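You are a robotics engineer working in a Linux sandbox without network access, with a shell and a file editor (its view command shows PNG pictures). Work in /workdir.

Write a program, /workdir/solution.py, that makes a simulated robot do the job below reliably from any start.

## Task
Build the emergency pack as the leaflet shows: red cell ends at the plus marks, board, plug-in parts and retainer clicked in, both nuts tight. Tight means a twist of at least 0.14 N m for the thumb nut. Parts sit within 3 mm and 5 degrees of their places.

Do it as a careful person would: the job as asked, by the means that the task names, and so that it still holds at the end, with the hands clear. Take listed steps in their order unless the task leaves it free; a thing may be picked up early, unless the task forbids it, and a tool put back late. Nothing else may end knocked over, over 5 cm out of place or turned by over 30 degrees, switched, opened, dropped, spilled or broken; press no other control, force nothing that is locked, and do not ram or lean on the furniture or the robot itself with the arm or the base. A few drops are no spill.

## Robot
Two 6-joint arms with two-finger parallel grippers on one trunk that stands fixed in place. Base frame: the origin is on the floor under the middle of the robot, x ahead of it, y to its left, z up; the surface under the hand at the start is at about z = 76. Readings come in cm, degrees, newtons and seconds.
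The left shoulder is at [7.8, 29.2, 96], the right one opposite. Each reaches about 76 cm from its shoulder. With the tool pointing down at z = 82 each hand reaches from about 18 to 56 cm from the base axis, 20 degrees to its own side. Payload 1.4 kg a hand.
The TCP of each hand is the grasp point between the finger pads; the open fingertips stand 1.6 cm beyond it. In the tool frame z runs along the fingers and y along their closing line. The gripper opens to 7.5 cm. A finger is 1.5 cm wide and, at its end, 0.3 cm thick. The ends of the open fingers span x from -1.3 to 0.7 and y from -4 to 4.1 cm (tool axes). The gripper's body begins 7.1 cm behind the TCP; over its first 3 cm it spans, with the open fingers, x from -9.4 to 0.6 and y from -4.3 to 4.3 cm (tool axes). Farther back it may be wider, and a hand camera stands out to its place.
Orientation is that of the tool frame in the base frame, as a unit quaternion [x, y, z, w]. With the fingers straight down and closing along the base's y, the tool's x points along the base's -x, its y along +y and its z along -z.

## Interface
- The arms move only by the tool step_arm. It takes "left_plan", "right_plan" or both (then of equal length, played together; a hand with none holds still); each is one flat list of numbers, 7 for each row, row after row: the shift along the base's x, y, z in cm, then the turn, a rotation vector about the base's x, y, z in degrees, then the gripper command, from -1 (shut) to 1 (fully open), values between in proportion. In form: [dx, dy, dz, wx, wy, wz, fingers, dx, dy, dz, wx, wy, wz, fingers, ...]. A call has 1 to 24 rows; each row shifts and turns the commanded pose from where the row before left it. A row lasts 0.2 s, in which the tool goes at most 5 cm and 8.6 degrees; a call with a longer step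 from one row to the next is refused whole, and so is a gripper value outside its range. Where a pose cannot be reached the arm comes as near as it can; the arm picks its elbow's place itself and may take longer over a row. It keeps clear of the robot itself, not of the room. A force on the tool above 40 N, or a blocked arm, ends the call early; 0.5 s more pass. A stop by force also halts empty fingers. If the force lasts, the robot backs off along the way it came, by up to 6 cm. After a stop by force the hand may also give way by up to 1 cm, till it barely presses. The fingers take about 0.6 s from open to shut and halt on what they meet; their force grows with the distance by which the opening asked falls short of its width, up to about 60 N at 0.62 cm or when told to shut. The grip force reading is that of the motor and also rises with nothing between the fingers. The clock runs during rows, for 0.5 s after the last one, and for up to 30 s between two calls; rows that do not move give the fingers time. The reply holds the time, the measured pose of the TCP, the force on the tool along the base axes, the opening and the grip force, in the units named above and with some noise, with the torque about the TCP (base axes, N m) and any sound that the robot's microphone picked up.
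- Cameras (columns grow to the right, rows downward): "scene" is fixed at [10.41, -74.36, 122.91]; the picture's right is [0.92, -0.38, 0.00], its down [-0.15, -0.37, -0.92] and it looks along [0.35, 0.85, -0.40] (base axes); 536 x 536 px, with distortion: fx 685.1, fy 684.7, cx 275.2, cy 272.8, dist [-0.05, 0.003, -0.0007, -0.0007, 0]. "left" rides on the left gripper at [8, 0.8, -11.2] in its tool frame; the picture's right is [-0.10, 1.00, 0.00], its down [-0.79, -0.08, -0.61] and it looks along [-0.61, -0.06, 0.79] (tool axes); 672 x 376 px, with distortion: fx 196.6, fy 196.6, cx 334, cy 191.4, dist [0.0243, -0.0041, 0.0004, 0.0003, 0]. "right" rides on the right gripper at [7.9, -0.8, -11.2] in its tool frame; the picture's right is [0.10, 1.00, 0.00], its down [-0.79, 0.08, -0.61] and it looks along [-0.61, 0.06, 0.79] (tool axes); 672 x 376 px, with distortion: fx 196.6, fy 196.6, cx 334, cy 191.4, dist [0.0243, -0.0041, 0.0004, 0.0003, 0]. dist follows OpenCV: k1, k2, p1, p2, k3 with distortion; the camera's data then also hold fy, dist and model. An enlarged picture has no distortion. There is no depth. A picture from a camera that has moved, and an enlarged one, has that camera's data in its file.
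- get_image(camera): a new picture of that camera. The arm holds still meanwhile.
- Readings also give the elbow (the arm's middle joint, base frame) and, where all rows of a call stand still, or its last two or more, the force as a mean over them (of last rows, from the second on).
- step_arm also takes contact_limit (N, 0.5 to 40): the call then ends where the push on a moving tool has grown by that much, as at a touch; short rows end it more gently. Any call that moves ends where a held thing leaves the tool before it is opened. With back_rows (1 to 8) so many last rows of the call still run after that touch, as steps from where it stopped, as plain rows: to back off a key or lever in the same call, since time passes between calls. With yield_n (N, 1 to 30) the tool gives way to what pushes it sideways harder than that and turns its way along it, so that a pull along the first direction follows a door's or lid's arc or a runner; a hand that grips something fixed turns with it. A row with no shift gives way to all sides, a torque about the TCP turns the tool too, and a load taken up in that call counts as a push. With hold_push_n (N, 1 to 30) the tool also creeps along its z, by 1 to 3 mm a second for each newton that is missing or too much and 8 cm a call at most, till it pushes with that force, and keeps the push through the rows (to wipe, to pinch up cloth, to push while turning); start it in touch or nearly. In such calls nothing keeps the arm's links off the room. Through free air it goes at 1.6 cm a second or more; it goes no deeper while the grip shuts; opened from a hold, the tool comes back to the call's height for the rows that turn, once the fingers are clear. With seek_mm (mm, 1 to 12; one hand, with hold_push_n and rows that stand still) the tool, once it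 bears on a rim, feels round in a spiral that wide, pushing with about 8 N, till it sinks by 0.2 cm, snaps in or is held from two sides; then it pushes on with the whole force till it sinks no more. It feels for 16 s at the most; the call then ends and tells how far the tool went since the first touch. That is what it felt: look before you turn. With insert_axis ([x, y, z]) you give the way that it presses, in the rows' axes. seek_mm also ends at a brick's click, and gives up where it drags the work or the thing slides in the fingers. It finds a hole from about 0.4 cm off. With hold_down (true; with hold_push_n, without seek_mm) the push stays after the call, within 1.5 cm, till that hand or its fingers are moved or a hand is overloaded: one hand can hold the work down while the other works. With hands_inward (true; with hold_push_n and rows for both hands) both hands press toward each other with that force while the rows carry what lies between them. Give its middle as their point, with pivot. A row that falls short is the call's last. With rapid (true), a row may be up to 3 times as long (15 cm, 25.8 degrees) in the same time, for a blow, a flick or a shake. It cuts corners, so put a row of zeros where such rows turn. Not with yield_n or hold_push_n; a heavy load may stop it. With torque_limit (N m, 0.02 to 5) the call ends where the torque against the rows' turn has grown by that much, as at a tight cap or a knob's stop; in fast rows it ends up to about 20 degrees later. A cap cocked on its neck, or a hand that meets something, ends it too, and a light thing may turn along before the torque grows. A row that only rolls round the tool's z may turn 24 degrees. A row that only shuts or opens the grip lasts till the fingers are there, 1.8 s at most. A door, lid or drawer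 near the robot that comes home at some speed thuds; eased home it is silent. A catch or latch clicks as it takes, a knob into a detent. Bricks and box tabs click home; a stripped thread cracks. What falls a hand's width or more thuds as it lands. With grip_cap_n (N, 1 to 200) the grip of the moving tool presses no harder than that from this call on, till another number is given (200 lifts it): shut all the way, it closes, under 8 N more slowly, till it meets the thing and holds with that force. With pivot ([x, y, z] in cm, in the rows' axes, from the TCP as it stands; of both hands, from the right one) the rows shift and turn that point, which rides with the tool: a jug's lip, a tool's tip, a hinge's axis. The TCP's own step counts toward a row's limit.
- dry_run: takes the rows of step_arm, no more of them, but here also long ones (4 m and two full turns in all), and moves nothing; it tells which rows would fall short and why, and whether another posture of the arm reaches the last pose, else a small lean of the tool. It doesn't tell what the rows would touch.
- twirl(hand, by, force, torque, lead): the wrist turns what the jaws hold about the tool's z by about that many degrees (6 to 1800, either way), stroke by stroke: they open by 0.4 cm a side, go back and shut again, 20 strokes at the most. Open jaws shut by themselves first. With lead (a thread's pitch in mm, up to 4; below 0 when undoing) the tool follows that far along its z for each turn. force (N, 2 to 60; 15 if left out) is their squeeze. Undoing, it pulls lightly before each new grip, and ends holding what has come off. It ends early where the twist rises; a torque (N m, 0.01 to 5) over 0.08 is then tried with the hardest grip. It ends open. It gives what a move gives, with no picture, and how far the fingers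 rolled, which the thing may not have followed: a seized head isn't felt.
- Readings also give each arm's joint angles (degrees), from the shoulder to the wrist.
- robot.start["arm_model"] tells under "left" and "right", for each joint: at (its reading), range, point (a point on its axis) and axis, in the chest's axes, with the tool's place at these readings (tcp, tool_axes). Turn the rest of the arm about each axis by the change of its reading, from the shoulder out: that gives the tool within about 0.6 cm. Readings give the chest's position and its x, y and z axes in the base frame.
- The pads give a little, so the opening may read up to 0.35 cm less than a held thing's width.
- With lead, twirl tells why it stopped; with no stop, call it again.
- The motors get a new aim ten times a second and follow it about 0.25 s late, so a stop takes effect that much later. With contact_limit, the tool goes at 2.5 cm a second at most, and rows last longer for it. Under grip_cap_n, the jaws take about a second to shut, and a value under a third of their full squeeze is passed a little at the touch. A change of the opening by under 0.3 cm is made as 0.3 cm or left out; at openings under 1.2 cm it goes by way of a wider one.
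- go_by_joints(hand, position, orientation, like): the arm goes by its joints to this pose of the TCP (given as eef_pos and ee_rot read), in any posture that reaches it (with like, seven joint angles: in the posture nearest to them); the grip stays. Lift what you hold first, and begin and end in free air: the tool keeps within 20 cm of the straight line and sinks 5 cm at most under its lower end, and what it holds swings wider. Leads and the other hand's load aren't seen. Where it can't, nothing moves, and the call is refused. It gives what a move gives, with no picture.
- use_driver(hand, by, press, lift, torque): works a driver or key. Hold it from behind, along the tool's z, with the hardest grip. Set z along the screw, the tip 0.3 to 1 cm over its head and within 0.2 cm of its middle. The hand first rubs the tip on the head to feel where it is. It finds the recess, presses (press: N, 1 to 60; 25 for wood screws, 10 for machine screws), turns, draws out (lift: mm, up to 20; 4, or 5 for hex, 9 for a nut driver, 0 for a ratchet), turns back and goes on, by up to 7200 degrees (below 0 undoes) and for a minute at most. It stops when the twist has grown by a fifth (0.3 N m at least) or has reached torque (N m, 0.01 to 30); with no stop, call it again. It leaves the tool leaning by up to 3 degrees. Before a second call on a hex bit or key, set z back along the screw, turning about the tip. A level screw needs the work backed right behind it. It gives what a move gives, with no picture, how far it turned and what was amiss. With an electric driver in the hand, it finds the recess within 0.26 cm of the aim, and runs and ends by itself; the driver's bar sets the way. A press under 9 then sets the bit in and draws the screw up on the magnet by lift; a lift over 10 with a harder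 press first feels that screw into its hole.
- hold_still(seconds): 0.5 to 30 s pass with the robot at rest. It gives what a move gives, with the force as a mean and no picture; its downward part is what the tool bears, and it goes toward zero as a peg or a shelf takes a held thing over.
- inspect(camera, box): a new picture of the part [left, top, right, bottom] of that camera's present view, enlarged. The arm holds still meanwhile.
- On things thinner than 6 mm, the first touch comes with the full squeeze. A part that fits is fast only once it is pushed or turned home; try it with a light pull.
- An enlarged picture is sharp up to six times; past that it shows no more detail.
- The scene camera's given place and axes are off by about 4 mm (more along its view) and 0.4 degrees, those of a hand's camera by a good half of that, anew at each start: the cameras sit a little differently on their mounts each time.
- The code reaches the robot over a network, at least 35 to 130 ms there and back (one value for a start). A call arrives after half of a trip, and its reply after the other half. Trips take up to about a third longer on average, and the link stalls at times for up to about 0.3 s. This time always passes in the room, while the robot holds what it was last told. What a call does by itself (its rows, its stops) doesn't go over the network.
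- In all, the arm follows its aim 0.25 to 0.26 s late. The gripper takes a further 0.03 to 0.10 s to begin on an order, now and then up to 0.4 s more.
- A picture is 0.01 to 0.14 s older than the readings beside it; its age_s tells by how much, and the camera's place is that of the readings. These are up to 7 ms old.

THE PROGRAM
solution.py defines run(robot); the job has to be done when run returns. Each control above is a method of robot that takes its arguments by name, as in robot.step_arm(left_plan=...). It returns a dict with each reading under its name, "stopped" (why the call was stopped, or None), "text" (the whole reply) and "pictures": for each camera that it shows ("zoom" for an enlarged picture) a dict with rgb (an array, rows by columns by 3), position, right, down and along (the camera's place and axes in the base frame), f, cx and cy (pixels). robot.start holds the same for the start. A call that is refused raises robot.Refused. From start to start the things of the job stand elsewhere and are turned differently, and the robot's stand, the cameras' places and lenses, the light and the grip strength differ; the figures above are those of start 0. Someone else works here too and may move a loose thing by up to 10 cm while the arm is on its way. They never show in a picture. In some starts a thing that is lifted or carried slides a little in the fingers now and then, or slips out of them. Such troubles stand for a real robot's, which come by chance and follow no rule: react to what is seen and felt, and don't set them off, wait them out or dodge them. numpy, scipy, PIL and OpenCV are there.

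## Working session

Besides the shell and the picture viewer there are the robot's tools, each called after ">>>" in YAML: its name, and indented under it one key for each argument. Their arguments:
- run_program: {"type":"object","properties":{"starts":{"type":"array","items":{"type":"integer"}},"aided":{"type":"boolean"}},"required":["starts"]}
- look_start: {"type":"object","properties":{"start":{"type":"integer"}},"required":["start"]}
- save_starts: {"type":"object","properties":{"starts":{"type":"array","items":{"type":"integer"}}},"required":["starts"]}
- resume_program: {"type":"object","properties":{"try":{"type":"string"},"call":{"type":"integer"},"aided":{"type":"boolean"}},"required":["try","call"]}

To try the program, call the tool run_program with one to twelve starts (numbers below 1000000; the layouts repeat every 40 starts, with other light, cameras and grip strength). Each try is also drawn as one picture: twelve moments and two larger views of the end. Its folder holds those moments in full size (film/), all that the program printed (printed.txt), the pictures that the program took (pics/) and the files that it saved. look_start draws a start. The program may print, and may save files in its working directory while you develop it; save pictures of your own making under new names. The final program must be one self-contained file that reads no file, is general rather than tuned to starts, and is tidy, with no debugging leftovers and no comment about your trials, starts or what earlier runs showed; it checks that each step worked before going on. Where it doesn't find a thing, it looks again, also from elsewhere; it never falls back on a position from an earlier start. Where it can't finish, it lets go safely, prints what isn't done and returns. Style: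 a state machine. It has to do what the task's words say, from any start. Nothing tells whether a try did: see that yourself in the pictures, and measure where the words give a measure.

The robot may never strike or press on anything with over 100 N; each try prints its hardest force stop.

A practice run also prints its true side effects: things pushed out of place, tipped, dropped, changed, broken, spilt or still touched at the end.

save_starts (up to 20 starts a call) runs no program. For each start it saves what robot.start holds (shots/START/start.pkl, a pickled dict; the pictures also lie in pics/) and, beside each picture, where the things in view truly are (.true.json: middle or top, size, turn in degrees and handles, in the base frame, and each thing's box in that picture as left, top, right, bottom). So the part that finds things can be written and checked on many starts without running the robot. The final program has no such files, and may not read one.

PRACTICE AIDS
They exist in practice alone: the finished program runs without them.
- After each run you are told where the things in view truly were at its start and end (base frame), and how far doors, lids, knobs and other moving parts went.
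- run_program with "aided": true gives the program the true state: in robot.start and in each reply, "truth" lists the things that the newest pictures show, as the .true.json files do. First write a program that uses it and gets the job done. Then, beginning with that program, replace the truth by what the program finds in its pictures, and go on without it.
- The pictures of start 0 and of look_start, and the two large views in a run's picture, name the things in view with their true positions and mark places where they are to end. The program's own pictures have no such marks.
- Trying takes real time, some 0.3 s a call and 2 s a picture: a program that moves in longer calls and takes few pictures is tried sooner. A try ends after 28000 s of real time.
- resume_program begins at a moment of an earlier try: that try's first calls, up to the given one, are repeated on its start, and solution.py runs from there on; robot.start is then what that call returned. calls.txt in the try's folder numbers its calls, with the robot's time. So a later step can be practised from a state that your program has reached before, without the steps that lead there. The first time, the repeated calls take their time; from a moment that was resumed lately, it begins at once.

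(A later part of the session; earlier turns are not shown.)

```bash
cd /workdir && wc -l src/*.py && cat tmp/d1.py && grep -n "def drags" -A70 src/g_planning.py
```

```text
   172 src/a_geometry.py
   149 src/b_shapes.py
   136 src/c_models.py
   305 src/d_vision.py
   228 src/e_arm.py
   214 src/f_parts.py
   277 src/g_planning.py
   115 src/h_calibration.py
   297 src/i_colours.py
   185 src/j_bench.py
   211 src/k_robot.py
   391 src/l_handling.py
   369 src/m_job.py
  3049 total
import sys; sys.path.insert(0,'tmp')
from p2 import *
import time
for run,n,name in (('033_start14',467,'fuse'),('033_start91',1122,'cover')):
    job=state(run,n,name); b=job.bench; b.case.seen[:3,:3]=Rotation.from_matrix(b.case.seen[:3,:3]).as_matrix()
    plan=explain(job,name); t=time.time(); s=plan.handy_shift(); D=plan.drags(b.ground(),s); print(s,len(D),round(time.time()-t,1))
    job.tried_grips=[]
    for c,a,T,w in job.untried(D): print('  ',round(c,1),a.side,T[:3,3],tilt(T),'yz %.2f'%T[2,1],w,inverse(a.side,T).round())
print(len(KINDS['cover'].grasps()[0]))
205:    def drags(self, ground, shift):
206-        """Like the picks, but with the fingers wider and askew, for dragging the thing; `ground` includes it."""
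207-        small, options = self.thing.kind.radius < SMALL, []
208-        pinches = self.thing.kind.squared(self.thing.pose) @ self.grasps @ pose(PINCH)
209-        widths = np.minimum(self.widths + 1.0, FULL_OPENING - 0.6)
210-        askew = grid((-30, -20, -10, 0, 10, 20, 30), [0], (0, 0.5)) if small else grid([0], (-12, 12), [0])
211-        for yaw, roll, back in askew:
212-            tools = pinches.copy()
213-            tools[:, :3, :3] = rz(yaw) @ pinches[:, :3, :3] @ rx(roll)
214-            tools[:, :2, 3] -= back * tools[:, :2, 2]
215-            tools = tools @ pose(-PINCH)
216-            costs = grip_costs(self.arms, ground, tools, widths) + self.grasp_costs + 0.03 * abs(yaw) + 2 * back
217-            costs += 0.2 * grip_costs(self.arms, self.ground, pose(shift + 0.3 * Z) @ tools, widths)
218-            options += [(costs[a, k], self.arms[a], tools[k], widths[k]) for a, k in np.argwhere(costs < 0.1 * NEVER)]
219-        return sorted(options, key=lambda option: option[0])
220-
221-    def destinations(self, arm):
222-        """Where to take the thing as it sits in this hand, best first: cost, pose, and whether it is a goal."""
223-        kind, held = self.thing.kind, self.thing.in_hand
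224-        endwise = kind.spin is not None and abs(held[1, :3] @ kind.spin[0]) > 0.7
225-        level = self.places @ inv(kind.squared(held, X if endwise else Y)) @ held
226-        options = [(self.goals, NEVER * (arm not in self.goal_arms), True), (level, self.values, False)]
227-        for pitch in (-5, 5) * (kind.radius < SMALL):
228-            tipped = inv(held) @ pose(PINCH, ry(pitch)) @ pose(-PINCH) @ held
229-            options.append((level @ tipped, self.values + 2.0, False))
230-        found = []
231-        for places, values, final in options:
232-            tools = pose((0.12 if final and self.thing.host else 0.3) * Z) @ places @ inv(held)
233-            lean = self.goal_lean + 5 if final else 60.0
234-            costs = grip_costs([arm], self.ground, tools, np.full(len(tools), arm.opening), lean)[0] + values
235-            if final and kind.name == "nut":
236-                costs += 0.02 * (SIDE[arm.side] * inverse(arm.side, tools)[:, 5] + 180) - 1.2 * (costs < NEVER)
237-            found += [(cost, place, final) for cost, place in zip(costs, places) if cost < NEVER]
238-        return sorted(found, key=lambda item: item[0])
239-
240-
241-def hand_points(arm):
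242-    """Points all over a hand and what it holds, in the tool frame."""
243-    points = [BODY_POINTS, place_fingers(max(arm.opening, arm.grip), 0)[::3]]
244-    if arm.load is not None:
245-        points.append(apply(arm.load.in_hand, arm.load.kind.hull))
246-    return np.vstack(points)
247-
248-
249-def raised_reading(arm, T, height):
250-    """Joint readings for a pose raised by `height`, or for the nearest that the arm can take."""
251-    inward = np.append(unit(arm_base(arm.side)[:2] - T[:2, 3]), 0)
252-    low = high = np.clip(np.nan_to_num(arm.kinematics.reading(T, arm.play)), JOINT_LOW + 1, JOINT_HIGH - 1)
253-    for back in np.arange(0, 20, 0.5):
254-        q = arm.kinematics.reading(shifted(T, height * Z + back * inward), arm.play)
255-        if not np.isnan(q).any() and q[2] > JOINT_LOW[2] + min(1 + height, 12):
256-            return np.clip(q, np.minimum(JOINT_LOW + 4, low), np.maximum(JOINT_HIGH - 4, high))
257-    raise Trouble("a pose lies out of reach")
258-
259-
260-def find_route(arm, ground, goal):
261-    """Joint readings that lead up, across and down to a tool pose, clear of all on the table."""
262-    points = hand_points(arm)
263-    start = arm.pose
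264-    least = [max(1.2 - ground.above(ground.wide, apply(T, points)), 0) for T in (start, goal)]
265-    for extra in (0, 1.5, 3, 5, 8, 11, 15):
266-        level = max(start[2, 3] + least[0], goal[2, 3] + least[1]) if extra > 3 else 0
267-        legs = []
268-        for T, need in zip((start, goal), least):
269-            height = min(max(need, level - T[2, 3]) + extra, 22.0)
270-            legs.append([raised_reading(arm, T, h) for h in np.linspace(0, height, 1 + math.ceil(height / 2.5))])
271-        first, last = legs[0][-1], legs[1][-1]
272-        for corner in ([], [np.append(first[0], last[1:])], [np.append(last[0], first[1:])]):
273-            stops = [first] + corner + [last]
274-            tools = np.array([arm.kinematics.tool(q, arm.play) for a, b in zip(stops, stops[1:])
275-                              for q in np.linspace(a, b, 3 + int(np.abs(b - a).max() / 1.5))])
```

```bash
cd /workdir && cat src/g_planning.py
```

```text
# ---------------------------------------------------------------- planning

CHART_LOW, CHART_CELLS, CHART_STEP = np.array([0.0, -75.0]), (1000, 1500), 0.1
TRUNK_X, TRUNK_Y = 15.0, 45.0
NEVER = 1e6
TRANSFER_COST = 3.0


def chart_cells(points):
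    cells = ((points[..., :2] - CHART_LOW) / CHART_STEP + 0.5).astype(np.int32)
    return np.clip(cells[..., 0], 0, CHART_CELLS[0] - 1), np.clip(cells[..., 1], 0, CHART_CELLS[1] - 1)


def paint(chart, points, value):
    """Fill the outline of some points on a chart of the table."""
    fill(chart, (points[:, 1::-1] - CHART_LOW[::-1]) / CHART_STEP, value)


class Ground:
    """The heights of all that stands on the table, and the free room between."""

    def __init__(self, solids, table, reserved=None):
        self.heights = np.full(CHART_CELLS, TABLE_Z, np.float32)
        for corners in sorted(solids, key=lambda c: c[:, 2].max()):
            paint(self.heights, corners, corners[:, 2].max())
        paint(self.heights, rectangle(0, TRUNK_X, -TRUNK_Y, TRUNK_Y, 0), 130.0)
        self.near, self.wide = (cv2.dilate(self.heights, np.ones((k, k), np.uint8)) for k in (7, 21))
        self.table, self.reserved = table, reserved

    def room(self):
        free = np.uint8((self.heights <= TABLE_Z) & self.table)
        if self.reserved is not None:
            paint(free, self.reserved, 0)
        return cv2.distanceTransform(free, cv2.DIST_L2, 5) * CHART_STEP

    def from_edge(self):
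        return cv2.distanceTransform(np.uint8(self.table), cv2.DIST_L2, 5) * CHART_STEP

    @staticmethod
    def above(chart, points):
        """The least height of each set of points over a chart."""
        return (points[..., 2] - chart[chart_cells(points)]).min(-1)

    def hand_cost(self, tools, widths, spare=0.22):
        """What speaks against each of these tool poses for a grip: NEVER where the hand would touch."""
        costs = np.zeros(len(tools))
        for first in range(0, len(tools), 4000):
            part = slice(first, first + 4000)
            T = tools[part].astype(np.float32)
            body = carried(T, BODY_POINTS.astype(np.float32))
            over = self.above(self.wide, body)
            tight = self.above(self.heights, carried(T, place_fingers(widths[part], spare + 0.05).astype(np.float32)))
            loose = self.above(self.near, carried(T, place_fingers(widths[part], spare + 0.3).astype(np.float32)))
            hidden = self.above(self.near, carried(T, LINE_OF_SIGHT.astype(np.float32))) < 0.1
            costs[part] = (NEVER * ((tight < 0.07) | (over < 0.4)) + 1.5 * (loose < 0.07) + np.maximum(1.2 - over, 0)
                           + 2.5 * hidden + 0.3 * np.maximum(21 - np.minimum(body[..., 0].min(1), T[:, 0, 3] - 2), 0))
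        return costs


def reach_cost(arm, ground, tools):
    """What speaks against each of these tool poses for an arm: NEVER where it can't get there and back up."""
    raised = tools.copy()
    raised[:, 2, 3] += 2.5
    room = np.full(len(tools), 99.0)
    for T in (raised, tools):
        q = inverse(arm.side, T) - arm.kinematics.errors[:6]
        room = np.minimum(room, np.nan_to_num(np.minimum(q - JOINT_LOW, JOINT_HIGH - q).min(-1), nan=-99.0))
    azimuth, pitch = np.radians(np.nan_to_num([SIDE[arm.side] * q[:, 0], q[:, 1:4].sum(1)]))
    axis = np.column_stack([np.cos(pitch) * np.cos(azimuth), np.cos(pitch) * np.sin(azimuth), -np.sin(pitch)])
    motor = carried(tools, -WRIST_TO_TCP[None]) - axis[:, None] * np.array([[0], [4.5], [9]]) - 4 * Z
    swing, _, elbow = np.nan_to_num(q[:, :3]).T
    cramped = (np.maximum([(16 - room) / 10, (swing - 55) / 7, (48 - elbow) / 18], 0) ** 2).sum(0)
    return NEVER * ((room < 2.5) | (ground.above(ground.wide, motor) < 0.5)) + cramped


def grip_costs(arms, ground, tools, widths, most_lean=57.0):
    """The cost of each tool pose for each arm."""
    lean = np.degrees(np.arccos(np.clip(-tools[:, 2, 2], -1, 1)))
    costs = np.full((len(arms), len(tools)), NEVER)
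    tried = np.flatnonzero((lean < most_lean) & (np.abs(tools[:, 2, 1]) < 0.45))
    reach = np.array([reach_cost(arm, ground, tools[tried]) for arm in arms])
    reached = reach.min(0) < NEVER
    tried = tried[reached]
    costs[:, tried] = (reach[:, reached] + ground.hand_cost(tools[tried], widths[tried])
                       + 1.5 * (lean[tried] / most_lean) ** 4 + 0.01 * lean[tried] + 4 * np.abs(tools[tried, 2, 1]))
    return costs


def radius_cost(side, places, best=38.0):
    radius = np.linalg.norm(places[..., :2] - arm_base(side)[:2], axis=-1)
    return (np.maximum(radius - best, 0) / 5) ** 2 + (np.maximum(28 - radius, 0) / 4) ** 2


def free_places(thing, ground):
    """Poses in which a thing could be put down, for either arm or for both, and their costs."""
    kind, spots = thing.kind, grid(np.arange(22, 62, 2.0), np.arange(-56, 57, 2.0))
    left, right = (radius_cost(side, spots) for side in SIDE)
    detour = 0.02 * np.linalg.norm(spots - thing.middle[:2], axis=1) + 0.4 * np.maximum(27 - spots[:, 0], 0)
    detour += 0.2 * np.maximum(12 - ground.from_edge[chart_cells(spots)], 0)
    poses, costs = [], []
    for rest, yaw in itertools.product(kind.rests, range(0, 360, 30)):
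        R = rz(yaw) @ rest
        room = ground.room[chart_cells(spots[:, None] + ((kind.hull - kind.centre) @ R.T)[:, :2])].min(1)
        cost = NEVER * (room < 1.2) + 0.25 * np.maximum(7 - room, 0) + np.maximum(2.5 - room, 0) + detour
        chosen = set()
        for reach in (left, right, 0.5 * (left + right)):
            best = (cost + reach).argmin()
            chosen |= {best, (cost + reach + NEVER * (np.linalg.norm(spots - spots[best], axis=1) < 9)).argmin()}
        poses += [kind.lying(R, spots[k]) for k in chosen if cost[k] < NEVER]
        costs += [0.5 * cost[k] for k in chosen if cost[k] < NEVER]
    return np.array(poses).reshape(-1, 4, 4), np.array(costs)


WORK_SPOTS = np.array([[x, 0, 0] for x in (-POST_X, CELL_XS[0], CELL_XS[2], -1.4, 2.2, 6.4, 10.4, POST_X)])
WORK_RADIUS = 47.5


def work_cost(poses, slack):
    """How awkward it is to work on the case at each of these poses; NEVER where a seat is out of reach.

    Each post has to be in reach of the arm on its side, since the other one holds the pack for the nut.
    """
    spots = carried(poses, WORK_SPOTS)
    radii = [np.linalg.norm(spots[..., :2] - arm_base(side)[:2], axis=-1) for side in SIDE]
    leftmost, every = np.where(poses[:, 1, 0] > 0, -1, 0), np.arange(len(poses))
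    farthest = np.max([np.min(radii, 0).max(1), radii[0][every, leftmost], radii[1][every, -1 - leftmost]], 0)
    cost = np.min([radius_cost(side, spots, 40.0) for side in SIDE], 0) + 0.4 * np.maximum(28 - spots[..., 0], 0)
    return 2 * cost.mean(1) + NEVER * (farthest > WORK_RADIUS + slack)


def find_workplace(case, ground, movable):
    """The best pose for the case on this ground, if need be in the place of some movable things."""
    spots, best = grid(np.arange(24, 54, 1.5), np.arange(-45, 46, 1.5), [TABLE_Z]), (NEVER, None)
    outline = case.kind.hull[case.kind.hull[:, 2] == 0]
    for yaw in range(0, 360, 10):
        poses = np.tile(pose(rotation=rz(yaw)), (len(spots), 1, 1))
        poses[:, :3, 3] = spots
        room = ground.room[chart_cells(carried(poses, outline))].min(1)
        cost = work_cost(poses, -0.7) + NEVER * (room < 1.2) + 0.3 * np.maximum(4 - room, 0)
        cost += 0.03 * np.linalg.norm(spots - case.pose[:3, 3], axis=1) + abs(wrap(yaw - heading(case.pose[:, 0]))) / 40
        for thing in movable:
            room = distance_from_case(poses, thing)
            cost += 2 * TRANSFER_COST * (room < CASE_ROOM + 0.5) + 0.3 * np.clip(5 - room, 0, 3)
        best = min(best, (cost.min(), poses[cost.argmin()]), key=lambda item: item[0])
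    return best[1]


CASE_ROOM = 1.7


def distance_from_case(poses, thing):
    """How far a thing lies from the case at each of these poses."""
    points = (apply(thing.pose, thing.kind.hull) - poses[:, None, :3, 3]) @ poses[:, :3, :2]
    return np.linalg.norm(np.maximum(np.abs(points) - KINDS["case"].corners.max(0)[:2], 0), axis=2).min(1)


class Plan:
    """The cheapest way to bring a thing to one of its goals, if need be by putting it down in between."""

    def __init__(self, thing, shape, arms, ground):
        self.thing, self.arms, self.ground = thing, arms, ground
        self.grasps, self.widths, self.grasp_costs = thing.kind.shaped(shape).grasps()
        self.places, self.values = free_places(thing, ground)
        self.between = self.costs(self.places)
        self.to_go = (self.between + self.values[:, None, None]).min(0, initial=NEVER)
        self.goals, self.goal_lean, self.goal_arms = np.empty((0, 4, 4)), 0.0, []

    def aim_at(self, goals, lean, arms):
        """Set the goals, for some arms and with the tool leaning that much at most; else any free place will do."""
        self.goals, self.goal_lean, self.goal_arms = np.array(goals), lean, arms
        self.to_go = self.costs(self.goals, lean).min(0) + [[NEVER * (arm not in arms)] for arm in self.arms]
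        place_costs = self.values + TRANSFER_COST
        for _ in range(3):
            self.values = place_costs + (self.between + self.to_go + self.grasp_costs).min((1, 2), initial=NEVER)
            self.to_go = np.minimum(self.to_go, (self.between + self.values[:, None, None]).min(0, initial=NEVER))

    def costs(self, places, most_lean=57.0):
        """Costs by place, arm and grasp."""
        tools = (places[:, None] @ self.grasps).reshape(-1, 4, 4)
        costs = grip_costs(self.arms, self.ground, tools, np.tile(self.widths, len(places)), most_lean)
        return costs.reshape(len(self.arms), len(places), len(self.grasps)).transpose(1, 0, 2)

    def picks(self):
        """Ways to pick the thing up where it lies, best first: cost, arm, tool pose and width."""
        here = self.thing.kind.squared(self.thing.pose)
        costs = self.costs(here[None])[0] + self.grasp_costs + self.to_go
        order = zip(*np.unravel_index(np.argsort(costs, axis=None), costs.shape))
        return [(costs[a, k], self.arms[a], here @ self.grasps[k], self.widths[k])
                for a, k in order if costs[a, k] < NEVER]

    def handy_shift(self):
        """A shift over free ground that brings the thing well into reach; None if there is none."""
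        hull = apply(self.thing.pose, self.thing.kind.hull)
        shifts = np.array([length * rz(way)[:, 0] for length, way in grid((3, 5, 8), range(0, 360, 15))])
        swept = hull + shifts[:, None, None] * np.linspace(0.25, 1, 4)[:, None, None]
        costs = np.min([radius_cost(side, self.thing.middle + shifts) for side in SIDE], 0)
        costs += np.maximum(24 - hull[:, 0].min() - shifts[:, 0], 0) + 0.1 * np.linalg.norm(shifts, axis=1)
        costs += NEVER * (self.ground.above(self.ground.near, swept).min(1) < -0.3)
        return shifts[costs.argmin()] if costs.min() < NEVER else None

    def drags(self, ground, shift):
        """Like the picks, but with the fingers wider and askew, for dragging the thing; `ground` includes it."""
        small, options = self.thing.kind.radius < SMALL, []
        pinches = self.thing.kind.squared(self.thing.pose) @ self.grasps @ pose(PINCH)
        widths = np.minimum(self.widths + 1.0, FULL_OPENING - 0.6)
        askew = grid((-30, -20, -10, 0, 10, 20, 30), [0], (0, 0.5)) if small else grid([0], (-12, 12), [0])
        for yaw, roll, back in askew:
            tools = pinches.copy()
            tools[:, :3, :3] = rz(yaw) @ pinches[:, :3, :3] @ rx(roll)
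            tools[:, :2, 3] -= back * tools[:, :2, 2]
            tools = tools @ pose(-PINCH)
            costs = grip_costs(self.arms, ground, tools, widths) + self.grasp_costs + 0.03 * abs(yaw) + 2 * back
            costs += 0.2 * grip_costs(self.arms, self.ground, pose(shift + 0.3 * Z) @ tools, widths)
            options += [(costs[a, k], self.arms[a], tools[k], widths[k]) for a, k in np.argwhere(costs < 0.1 * NEVER)]
        return sorted(options, key=lambda option: option[0])

    def destinations(self, arm):
        """Where to take the thing as it sits in this hand, best first: cost, pose, and whether it is a goal."""
        kind, held = self.thing.kind, self.thing.in_hand
        endwise = kind.spin is not None and abs(held[1, :3] @ kind.spin[0]) > 0.7
        level = self.places @ inv(kind.squared(held, X if endwise else Y)) @ held
        options = [(self.goals, NEVER * (arm not in self.goal_arms), True), (level, self.values, False)]
        for pitch in (-5, 5) * (kind.radius < SMALL):
            tipped = inv(held) @ pose(PINCH, ry(pitch)) @ pose(-PINCH) @ held
            options.append((level @ tipped, self.values + 2.0, False))
        found = []
        for places, values, final in options:
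            tools = pose((0.12 if final and self.thing.host else 0.3) * Z) @ places @ inv(held)
            lean = self.goal_lean + 5 if final else 60.0
            costs = grip_costs([arm], self.ground, tools, np.full(len(tools), arm.opening), lean)[0] + values
            if final and kind.name == "nut":
                costs += 0.02 * (SIDE[arm.side] * inverse(arm.side, tools)[:, 5] + 180) - 1.2 * (costs < NEVER)
            found += [(cost, place, final) for cost, place in zip(costs, places) if cost < NEVER]
        return sorted(found, key=lambda item: item[0])


def hand_points(arm):
    """Points all over a hand and what it holds, in the tool frame."""
    points = [BODY_POINTS, place_fingers(max(arm.opening, arm.grip), 0)[::3]]
    if arm.load is not None:
        points.append(apply(arm.load.in_hand, arm.load.kind.hull))
    return np.vstack(points)


def raised_reading(arm, T, height):
    """Joint readings for a pose raised by `height`, or for the nearest that the arm can take."""
    inward = np.append(unit(arm_base(arm.side)[:2] - T[:2, 3]), 0)
    low = high = np.clip(np.nan_to_num(arm.kinematics.reading(T, arm.play)), JOINT_LOW + 1, JOINT_HIGH - 1)
    for back in np.arange(0, 20, 0.5):
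        q = arm.kinematics.reading(shifted(T, height * Z + back * inward), arm.play)
        if not np.isnan(q).any() and q[2] > JOINT_LOW[2] + min(1 + height, 12):
            return np.clip(q, np.minimum(JOINT_LOW + 4, low), np.maximum(JOINT_HIGH - 4, high))
    raise Trouble("a pose lies out of reach")


def find_route(arm, ground, goal):
    """Joint readings that lead up, across and down to a tool pose, clear of all on the table."""
    points = hand_points(arm)
    start = arm.pose
    least = [max(1.2 - ground.above(ground.wide, apply(T, points)), 0) for T in (start, goal)]
    for extra in (0, 1.5, 3, 5, 8, 11, 15):
        level = max(start[2, 3] + least[0], goal[2, 3] + least[1]) if extra > 3 else 0
        legs = []
        for T, need in zip((start, goal), least):
            height = min(max(need, level - T[2, 3]) + extra, 22.0)
            legs.append([raised_reading(arm, T, h) for h in np.linspace(0, height, 1 + math.ceil(height / 2.5))])
        first, last = legs[0][-1], legs[1][-1]
        for corner in ([], [np.append(first[0], last[1:])], [np.append(last[0], first[1:])]):
            stops = [first] + corner + [last]
            tools = np.array([arm.kinematics.tool(q, arm.play) for a, b in zip(stops, stops[1:])
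                              for q in np.linspace(a, b, 3 + int(np.abs(b - a).max() / 1.5))])
            if ground.above(ground.wide, carried(tools, points)).min() > 1.0:
                yield legs[0][1:] + corner + legs[1][:0:-1]
```

```bash
cd /workdir && cat src/m_job.py
```

```text
# ------------------------------------------------------------ state machine

class State(enum.Enum):
    SURVEY = enum.auto()         # look the table over
    CALIBRATE = enum.auto()      # find the arms' errors
    LOCATE = enum.auto()         # find the things whose places are not known
    CHOOSE = enum.auto()         # decide what to move next, and how
    PICK = enum.auto()
    DRAG = enum.auto()           # a thing that lies too far or too near to be picked up
    CARRY = enum.auto()
    SET_DOWN = enum.auto()       # on the table: out of the way, or for another grip
    STEADY = enum.auto()         # the other hand holds the pack down for a nut
    INSERT = enum.auto()
    PRESS = enum.auto()          # a part that stands in its seat but has not clicked
    THREAD = enum.auto()         # start a nut on its stud
    SCREW = enum.auto()          # one stroke of the wrist
    CHECK = enum.auto()          # look at the part just fitted
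    RECOVER = enum.auto()        # get the hands out of a step that failed
    LAY_DOWN = enum.auto()       # a held thing with which there is no way on
    GIVE_UP = enum.auto()
    FINISH = enum.auto()


LEAFLET_STEPS = [["board"], ["selector", "fuse"], ["mains", "lamp", "button"], ["cell 1"], ["cell 2"], ["cell 3"],
                 ["retainer"], ["cover"], ["nut 1"], ["nut 2"]]
SEARCH_ORDER = ["cover", "case", "board", "block", "rest", "cell 1", "cell 2", "cell 3", "nut 1", "nut 2", "selector",
                "button", "mains", "fuse", "retainer", "lamp"]
GOAL_LEAN = {"nut": 2.0, "cover": 30.0, "cell": 30.0}

MOST_TROUBLES, MOST_FUMBLES, MOST_MOVES, MOST_DEAD_ENDS, MOST_STROKES = 40, 4, 90, 5, 45


class Job:
    """The state machine: each state is a method, which gives the next state."""

    def __init__(self, robot):
        self.worker = Fitter(robot)
        self.bench = self.worker.bench
        self.state = State.SURVEY
        self.views = []              # pictures of the table as it is now
        self.searches = 0            # rounds of the present search
        self.thing = self.plan = self.arm = self.place = None
        self.regrip = False          # whether the held thing has to be put down
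        self.tried_grips = []        # tool poses of the picks since the last part was fitted
        self.attempts = 0            # at the present seat
        self.fumbles = 0             # troubles since the last pick
        self.twists, self.strokes = [], 0        # at the present nut
        self.troubles, self.moves, self.dead_ends = [], 0, 0

    def step(self):
        try:
            self.state = getattr(self, self.state.name.lower())()
        except Trouble as trouble:
            self.troubles.append(str(trouble))
            self.fumbles += 1
            self.regrip = self.regrip or isinstance(trouble, BadGrip)
            self.state = State.RECOVER if len(self.troubles) < MOST_TROUBLES else State.GIVE_UP

    def survey(self):
        for arm in self.worker.arms:
            self.worker.seat_camera(arm)
        for scatter in (0, 1, 1):
            self.views += self.worker.survey(scatter)
            if self.worker.find_marks(self.views) and self.bench.map_out(top_view(self.views, TABLE_Z)):
                return State.CALIBRATE
        self.troubles.append("the case, the cover or the leaflet was not found")
        return State.FINISH

    def calibrate(self):
        shown, calibration = {}, self.worker.calibration
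        for arm in reversed(self.worker.arms):
            shown.update(self.worker.calibrate(arm))
        for view in dict.fromkeys([view for view, _ in calibration.sightings] + self.views):
            self.worker.sight_marks(view)
        for view in self.views:
            view.camera = calibration.camera(view.posture)
        self.bench.leaflet_doubt = 0.7
        if not self.bench.map_out(top_view(self.views, TABLE_Z)):
            self.views = []
            return State.SURVEY
        for name in MARKS:
            if not shown.get(name):
                self.bench.things[name].lose()
        self.worker.calibrated = True
        return State.LOCATE

    def locate(self):
        """One round of the search: near where a thing was, else all over the table, at last also on other things."""
        lost = sorted(self.bench.lost(), key=lambda thing: SEARCH_ORDER.index(thing.name))
        if not lost or self.searches == 4:
            for thing in lost:
                thing.missing = True
            self.views, self.searches = [], 0
            return State.CHOOSE
        self.searches += 1
        if self.searches > 1:
            self.views = self.views[-30:] + self.worker.survey(1.0)
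        tops = self.bench.top_views(self.views) if self.views else None
        for thing in lost:
            if thing.pose is None and thing.last is not None and self.searches < 4:
                self.worker.search_near(thing)
            if thing.pose is None and tops:
                self.worker.search(thing, tops, self.searches > 2)
        return State.LOCATE

    def choose(self):
        if self.bench.lost():
            return State.LOCATE
        steps = [[self.bench.things[name] for name in step] for step in LEAFLET_STEPS]
        step = next((step for step in steps if not all(thing.done for thing in step)), None)
        if step is None:
            return State.FINISH
        self.moves += 1
        if self.moves > MOST_MOVES or self.dead_ends > MOST_DEAD_ENDS:
            return State.GIVE_UP
        case, pending = self.bench.case, [thing for thing in step if not thing.done]
        self.arm = next((arm for arm in self.worker.arms if arm.load is not None), None)
        if case.missing:
            return self.dead_end([case])
        if self.arm is not None and self.fumbles > MOST_FUMBLES:
            return State.LAY_DOWN
        if case.in_hand is None:
            self.bench.level_case()
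        if self.arm is None and self.bench.adopt(pending[0]):
            return State.CHOOSE
        if pending[0].fitted and work_cost(case.pose[None], 0.5)[0] < NEVER and self.arm is None:
            self.thing, self.arm = pending[0], self.nut_arm(pending[0], case.pose)
            return State.STEADY
        blocked = []
        for self.plan in self.plans(pending):
            self.thing = self.plan.thing
            if self.arm is None and self.untried(self.plan.picks()):
                return State.PICK
            if self.arm is not None and self.arm.load is self.thing and self.plan.destinations(self.arm):
                return State.CARRY
            blocked.append(self.plan)
        if self.arm is None and blocked and blocked[0].to_go.min() < NEVER:
            self.plan, self.thing = blocked[0], blocked[0].thing
            return State.DRAG
        return self.dead_end(pending)

    def dead_end(self, things):
        """Forget what is known of some things with which there is no way on, and look for them anew."""
        self.troubles.append(f"there is no way to go on with the {things[0].name}")
        self.dead_ends += 1
        self.tried_grips = self.tried_grips if self.dead_ends % 2 else []
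        for thing in things:
            if thing.pose is not None and not thing.held:
                thing.lose()
        for thing in self.bench.things.values():
            thing.missing = False
        return State.CHOOSE if self.arm is None else State.LAY_DOWN

    def nut_arm(self, nut, site):
        return self.worker.arms[int(nut.home[1, 3] < site[1, 3])]

    def plans(self, parts):
        """Plans for the next move, the most useful first."""
        bench, case = self.bench, self.bench.case
        loose, site = bench.loose(), case.pose
        if case.in_hand is not None or work_cost(case.pose[None], 0.5)[0] >= NEVER:
            site = find_workplace(case, bench.ground(bench.family(case) + loose), loose)
            if site is None:
                return
            parts = [case]
        in_the_way = [thing for thing in loose if distance_from_case(site[None], thing)[0] < CASE_ROOM]
        if parts == [case] and in_the_way:
            parts = []
            yield from (self.plan_for(thing, None, site) for thing in in_the_way if self.arm is None)
        for part in parts:
            if self.arm is None:
                self.swap_twins(part, loose, site)
            if not part.missing and (self.arm is None or self.arm.load is part and not self.regrip):
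                yield self.plan_for(part, part, site)
        if self.arm is not None:
            yield self.plan_for(self.arm.load, None, site)
            return
        for thing in bench.neighbours([part for part in parts or in_the_way if not part.missing], loose):
            yield self.plan_for(thing, None, site)

    def plan_for(self, thing, part, site):
        """A plan to bring a thing where this part belongs, or with no part out of the way of the case's site."""
        bench, arms = self.bench, self.worker.arms
        reserved = None if thing is bench.case else apply(site, rectangle(-15.5, 15.5, -4.4, 4.4, 0))
        plan = Plan(thing, bench.assembly(thing), arms, bench.ground(bench.family(thing), reserved))
        if part is bench.case:
            plan.aim_at([site], 45.0, arms)
        elif part is not None:
            name = part.kind.name
            plan.aim_at([pose(CELL_DROP * (name == "cell") * Z) @ part.home @ turn for turn in part.kind.turns],
                        GOAL_LEAN.get(name, 20.0), [self.nut_arm(part, site)] if name == "nut" else arms)
        return plan

    def swap_twins(self, part, loose, site):
        """Of the loose things of a part's kind, let the handiest one stand for it."""
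        twins = [thing for thing in loose if thing.kind is part.kind]
        if twins and twins != [part]:
            part.swap(min(twins, key=lambda twin: min(
                (cost for cost, *_ in self.untried(self.plan_for(twin, part, site).picks())), default=NEVER)))

    def untried(self, picks):
        """The best few of some picks that are unlike each other and unlike those tried before."""
        chosen = []
        for pick in picks[:400]:
            earlier = self.tried_grips + [(arm, tool) for _, arm, tool, _ in chosen]
            if len(chosen) < 5 and not any(arm is pick[1] and alike(tool, pick[2], 0.8, 9) for arm, tool in earlier):
                chosen.append(pick)
        return chosen

    def grasp_of(self, tool):
        return inv(self.thing.kind.squared(self.thing.pose)) @ tool

    def pick(self):
        for _, self.arm, tool, width in self.untried(self.plan.picks()):
            self.tried_grips.append((self.arm, tool))
            if self.worker.pick(self.arm, self.thing, self.grasp_of(tool), width):
                self.attempts = self.fumbles = 0
                return State.CARRY
        return State.DRAG

    def drag(self):
        shift = self.plan.handy_shift()
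        for _, arm, tool, width in [] if shift is None else self.untried(self.plan.drags(self.bench.ground(), shift)):
            self.tried_grips.append((arm, tool))
            if self.worker.drag(arm, self.thing, self.grasp_of(tool), width, shift):
                self.tried_grips = []
                break
        self.arm = None
        return self.dead_end([self.thing])

    def carry(self):
        arm, thing = self.arm, self.thing
        for _, place, final in self.plan.destinations(arm)[:12]:
            if final and thing.host is not None:
                if self.worker.reach_seat(arm, place):
                    self.place = pose(rotation=(inv(thing.home) @ place)[:3, :3])
                    return State.STEADY if thing.kind.name == "nut" and not self.worker.together else State.INSERT
                continue
            if self.worker.together:
                self.worker.draw_back(self.worker.other(arm))
            if self.worker.hover(arm, place @ inv(thing.in_hand), 2.0):
                self.place = place
                return State.SET_DOWN
        raise BadGrip(f"there is no way to take the {thing.name} on")

    def set_down(self):
        self.worker.set_down(self.arm, self.place)
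        self.regrip = False
        return State.CHOOSE

    def steady(self):
        self.worker.steady(self.worker.other(self.arm), self.thing)
        return State.SCREW if self.thing.fitted else State.INSERT

    def insert(self):
        arm, thing = self.arm, self.thing
        offsets = feelers(thing.kind)
        if self.attempts == len(offsets):
            raise BadGrip(f"the {thing.name} does not go in")
        self.attempts, clicks = self.attempts + 1, arm.clicks
        left = self.worker.enter(arm, offsets[self.attempts - 1] @ self.place)
        thing.fast = arm.clicks > clicks and thing.kind.name in CLICKING
        if thing.kind.name == "nut":
            return State.THREAD
        if left > SEATED and not thing.fast:
            self.worker.rise(arm, OVERVIEW.get(thing.kind.name, 3.0) - left)
            return State.CARRY
        self.leave_in_seat()
        self.worker.rise(arm, 3.0)
        return State.CHECK

    def leave_in_seat(self):
        self.worker.let_go(self.arm)
        self.thing.seat, self.thing.fitted = self.thing.seat @ self.place, True
        self.attempts, self.dead_ends, self.tried_grips = 0, 0, []

    def check(self):
        thing = self.thing
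        T = self.worker.find_in_seat(self.arm, thing)
        off = NEVER if T is None else np.linalg.norm(apply(T, thing.kind.centre) - thing.middle)
        if thing.kind.name == "nut":
            thing.fast = T is None or off < SEATED
        elif not thing.fast and (off > SEATED or thing.kind.turn_between(T, thing.pose) > 4.5):
            thing.unfit()
            raise Trouble(f"the {thing.name} is not in its seat")
        return State.PRESS if thing.kind.name in CLICKING and not thing.fast and self.attempts < 2 else State.CHOOSE

    def press(self):
        self.attempts, clicks = self.attempts + 1, [arm.clicks for arm in self.worker.arms]
        self.arm = self.worker.press(self.thing)
        self.thing.fast = clicks != [arm.clicks for arm in self.worker.arms]
        return State.CHECK

    def thread(self):
        self.twists, self.strokes, caught = [], 0, True
        try:
            caught = self.worker.start_thread(self.arm, self.thing)
        finally:
            if caught:
                self.leave_in_seat()
        if not caught:
            self.worker.rise(self.arm, 2.0)
        return State.SCREW if caught else State.CARRY

    def screw(self):
        self.strokes += 1
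        if self.strokes > MOST_STROKES:
            self.troubles.append(f"the {self.thing.name} does not get tight")
            return State.GIVE_UP
        self.thing.fast = self.worker.stroke(self.arm, self.thing, self.twists)
        if not self.thing.fast:
            return State.SCREW
        for arm in (self.arm, self.worker.other(self.arm)):
            self.worker.draw_back(arm)
        return State.CHECK

    def recover(self):
        for arm in self.worker.arms:
            arm.rest()
            if arm.load is not None and arm.opening < arm.load_width - 0.4:
                arm.load.lose(arm.pose[:3, 3])
                arm.load, self.regrip = None, False
            if arm.load is None and arm.grip < SHUT < arm.opening:
                arm.fingers(min(arm.opening + 0.7, FULL_OPENING))
            self.worker.draw_back(arm)
        return State.CHOOSE if self.worker.calibrated else State.SURVEY

    def lay_down(self):
        arm, thing = self.arm, self.arm.load
        with contextlib.suppress(Trouble):
            places = self.plan_for(thing, None, np.eye(4)).destinations(arm)[:12]
            any(self.worker.hover(arm, place @ inv(thing.in_hand), 2.0) for _, place, _ in places)
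        with contextlib.suppress(Trouble):
            arm.descend(shifted(arm.pose, (TABLE_Z - arm.pose[2, 3]) * Z))
        self.worker.let_go(arm)
        thing.lose()
        self.worker.rise(arm, 3.0)
        self.regrip = False
        return State.CHOOSE

    def give_up(self):
        for self.arm in self.worker.arms:
            if self.arm.load is not None:
                with contextlib.suppress(Trouble):
                    self.lay_down()
        return State.FINISH

    def finish(self):
        for move in (self.worker.draw_back, self.worker.park):
            for arm in self.worker.arms:
                with contextlib.suppress(Trouble):
                    move(arm)
        parts = [self.bench.things[name] for step in LEAFLET_STEPS for name in step]
        undone = [part.name for part in parts if not part.done]
        unheard = [part.name for part in parts if part.done and part.kind.name in CLICKING and not part.fast]
        if undone:
            print(f"Not done: {', '.join(undone)}. The last trouble: {(self.troubles or ['too many moves'])[-1]}.")
        if unheard:
            print(f"Pressed into the seat, but not heard to click: {', '.join(unheard)}.")
        if not undone and not unheard:
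            print("The pack is built.")


def run(robot):
    job = Job(robot)
    while job.state is not None:
        job.step()
```

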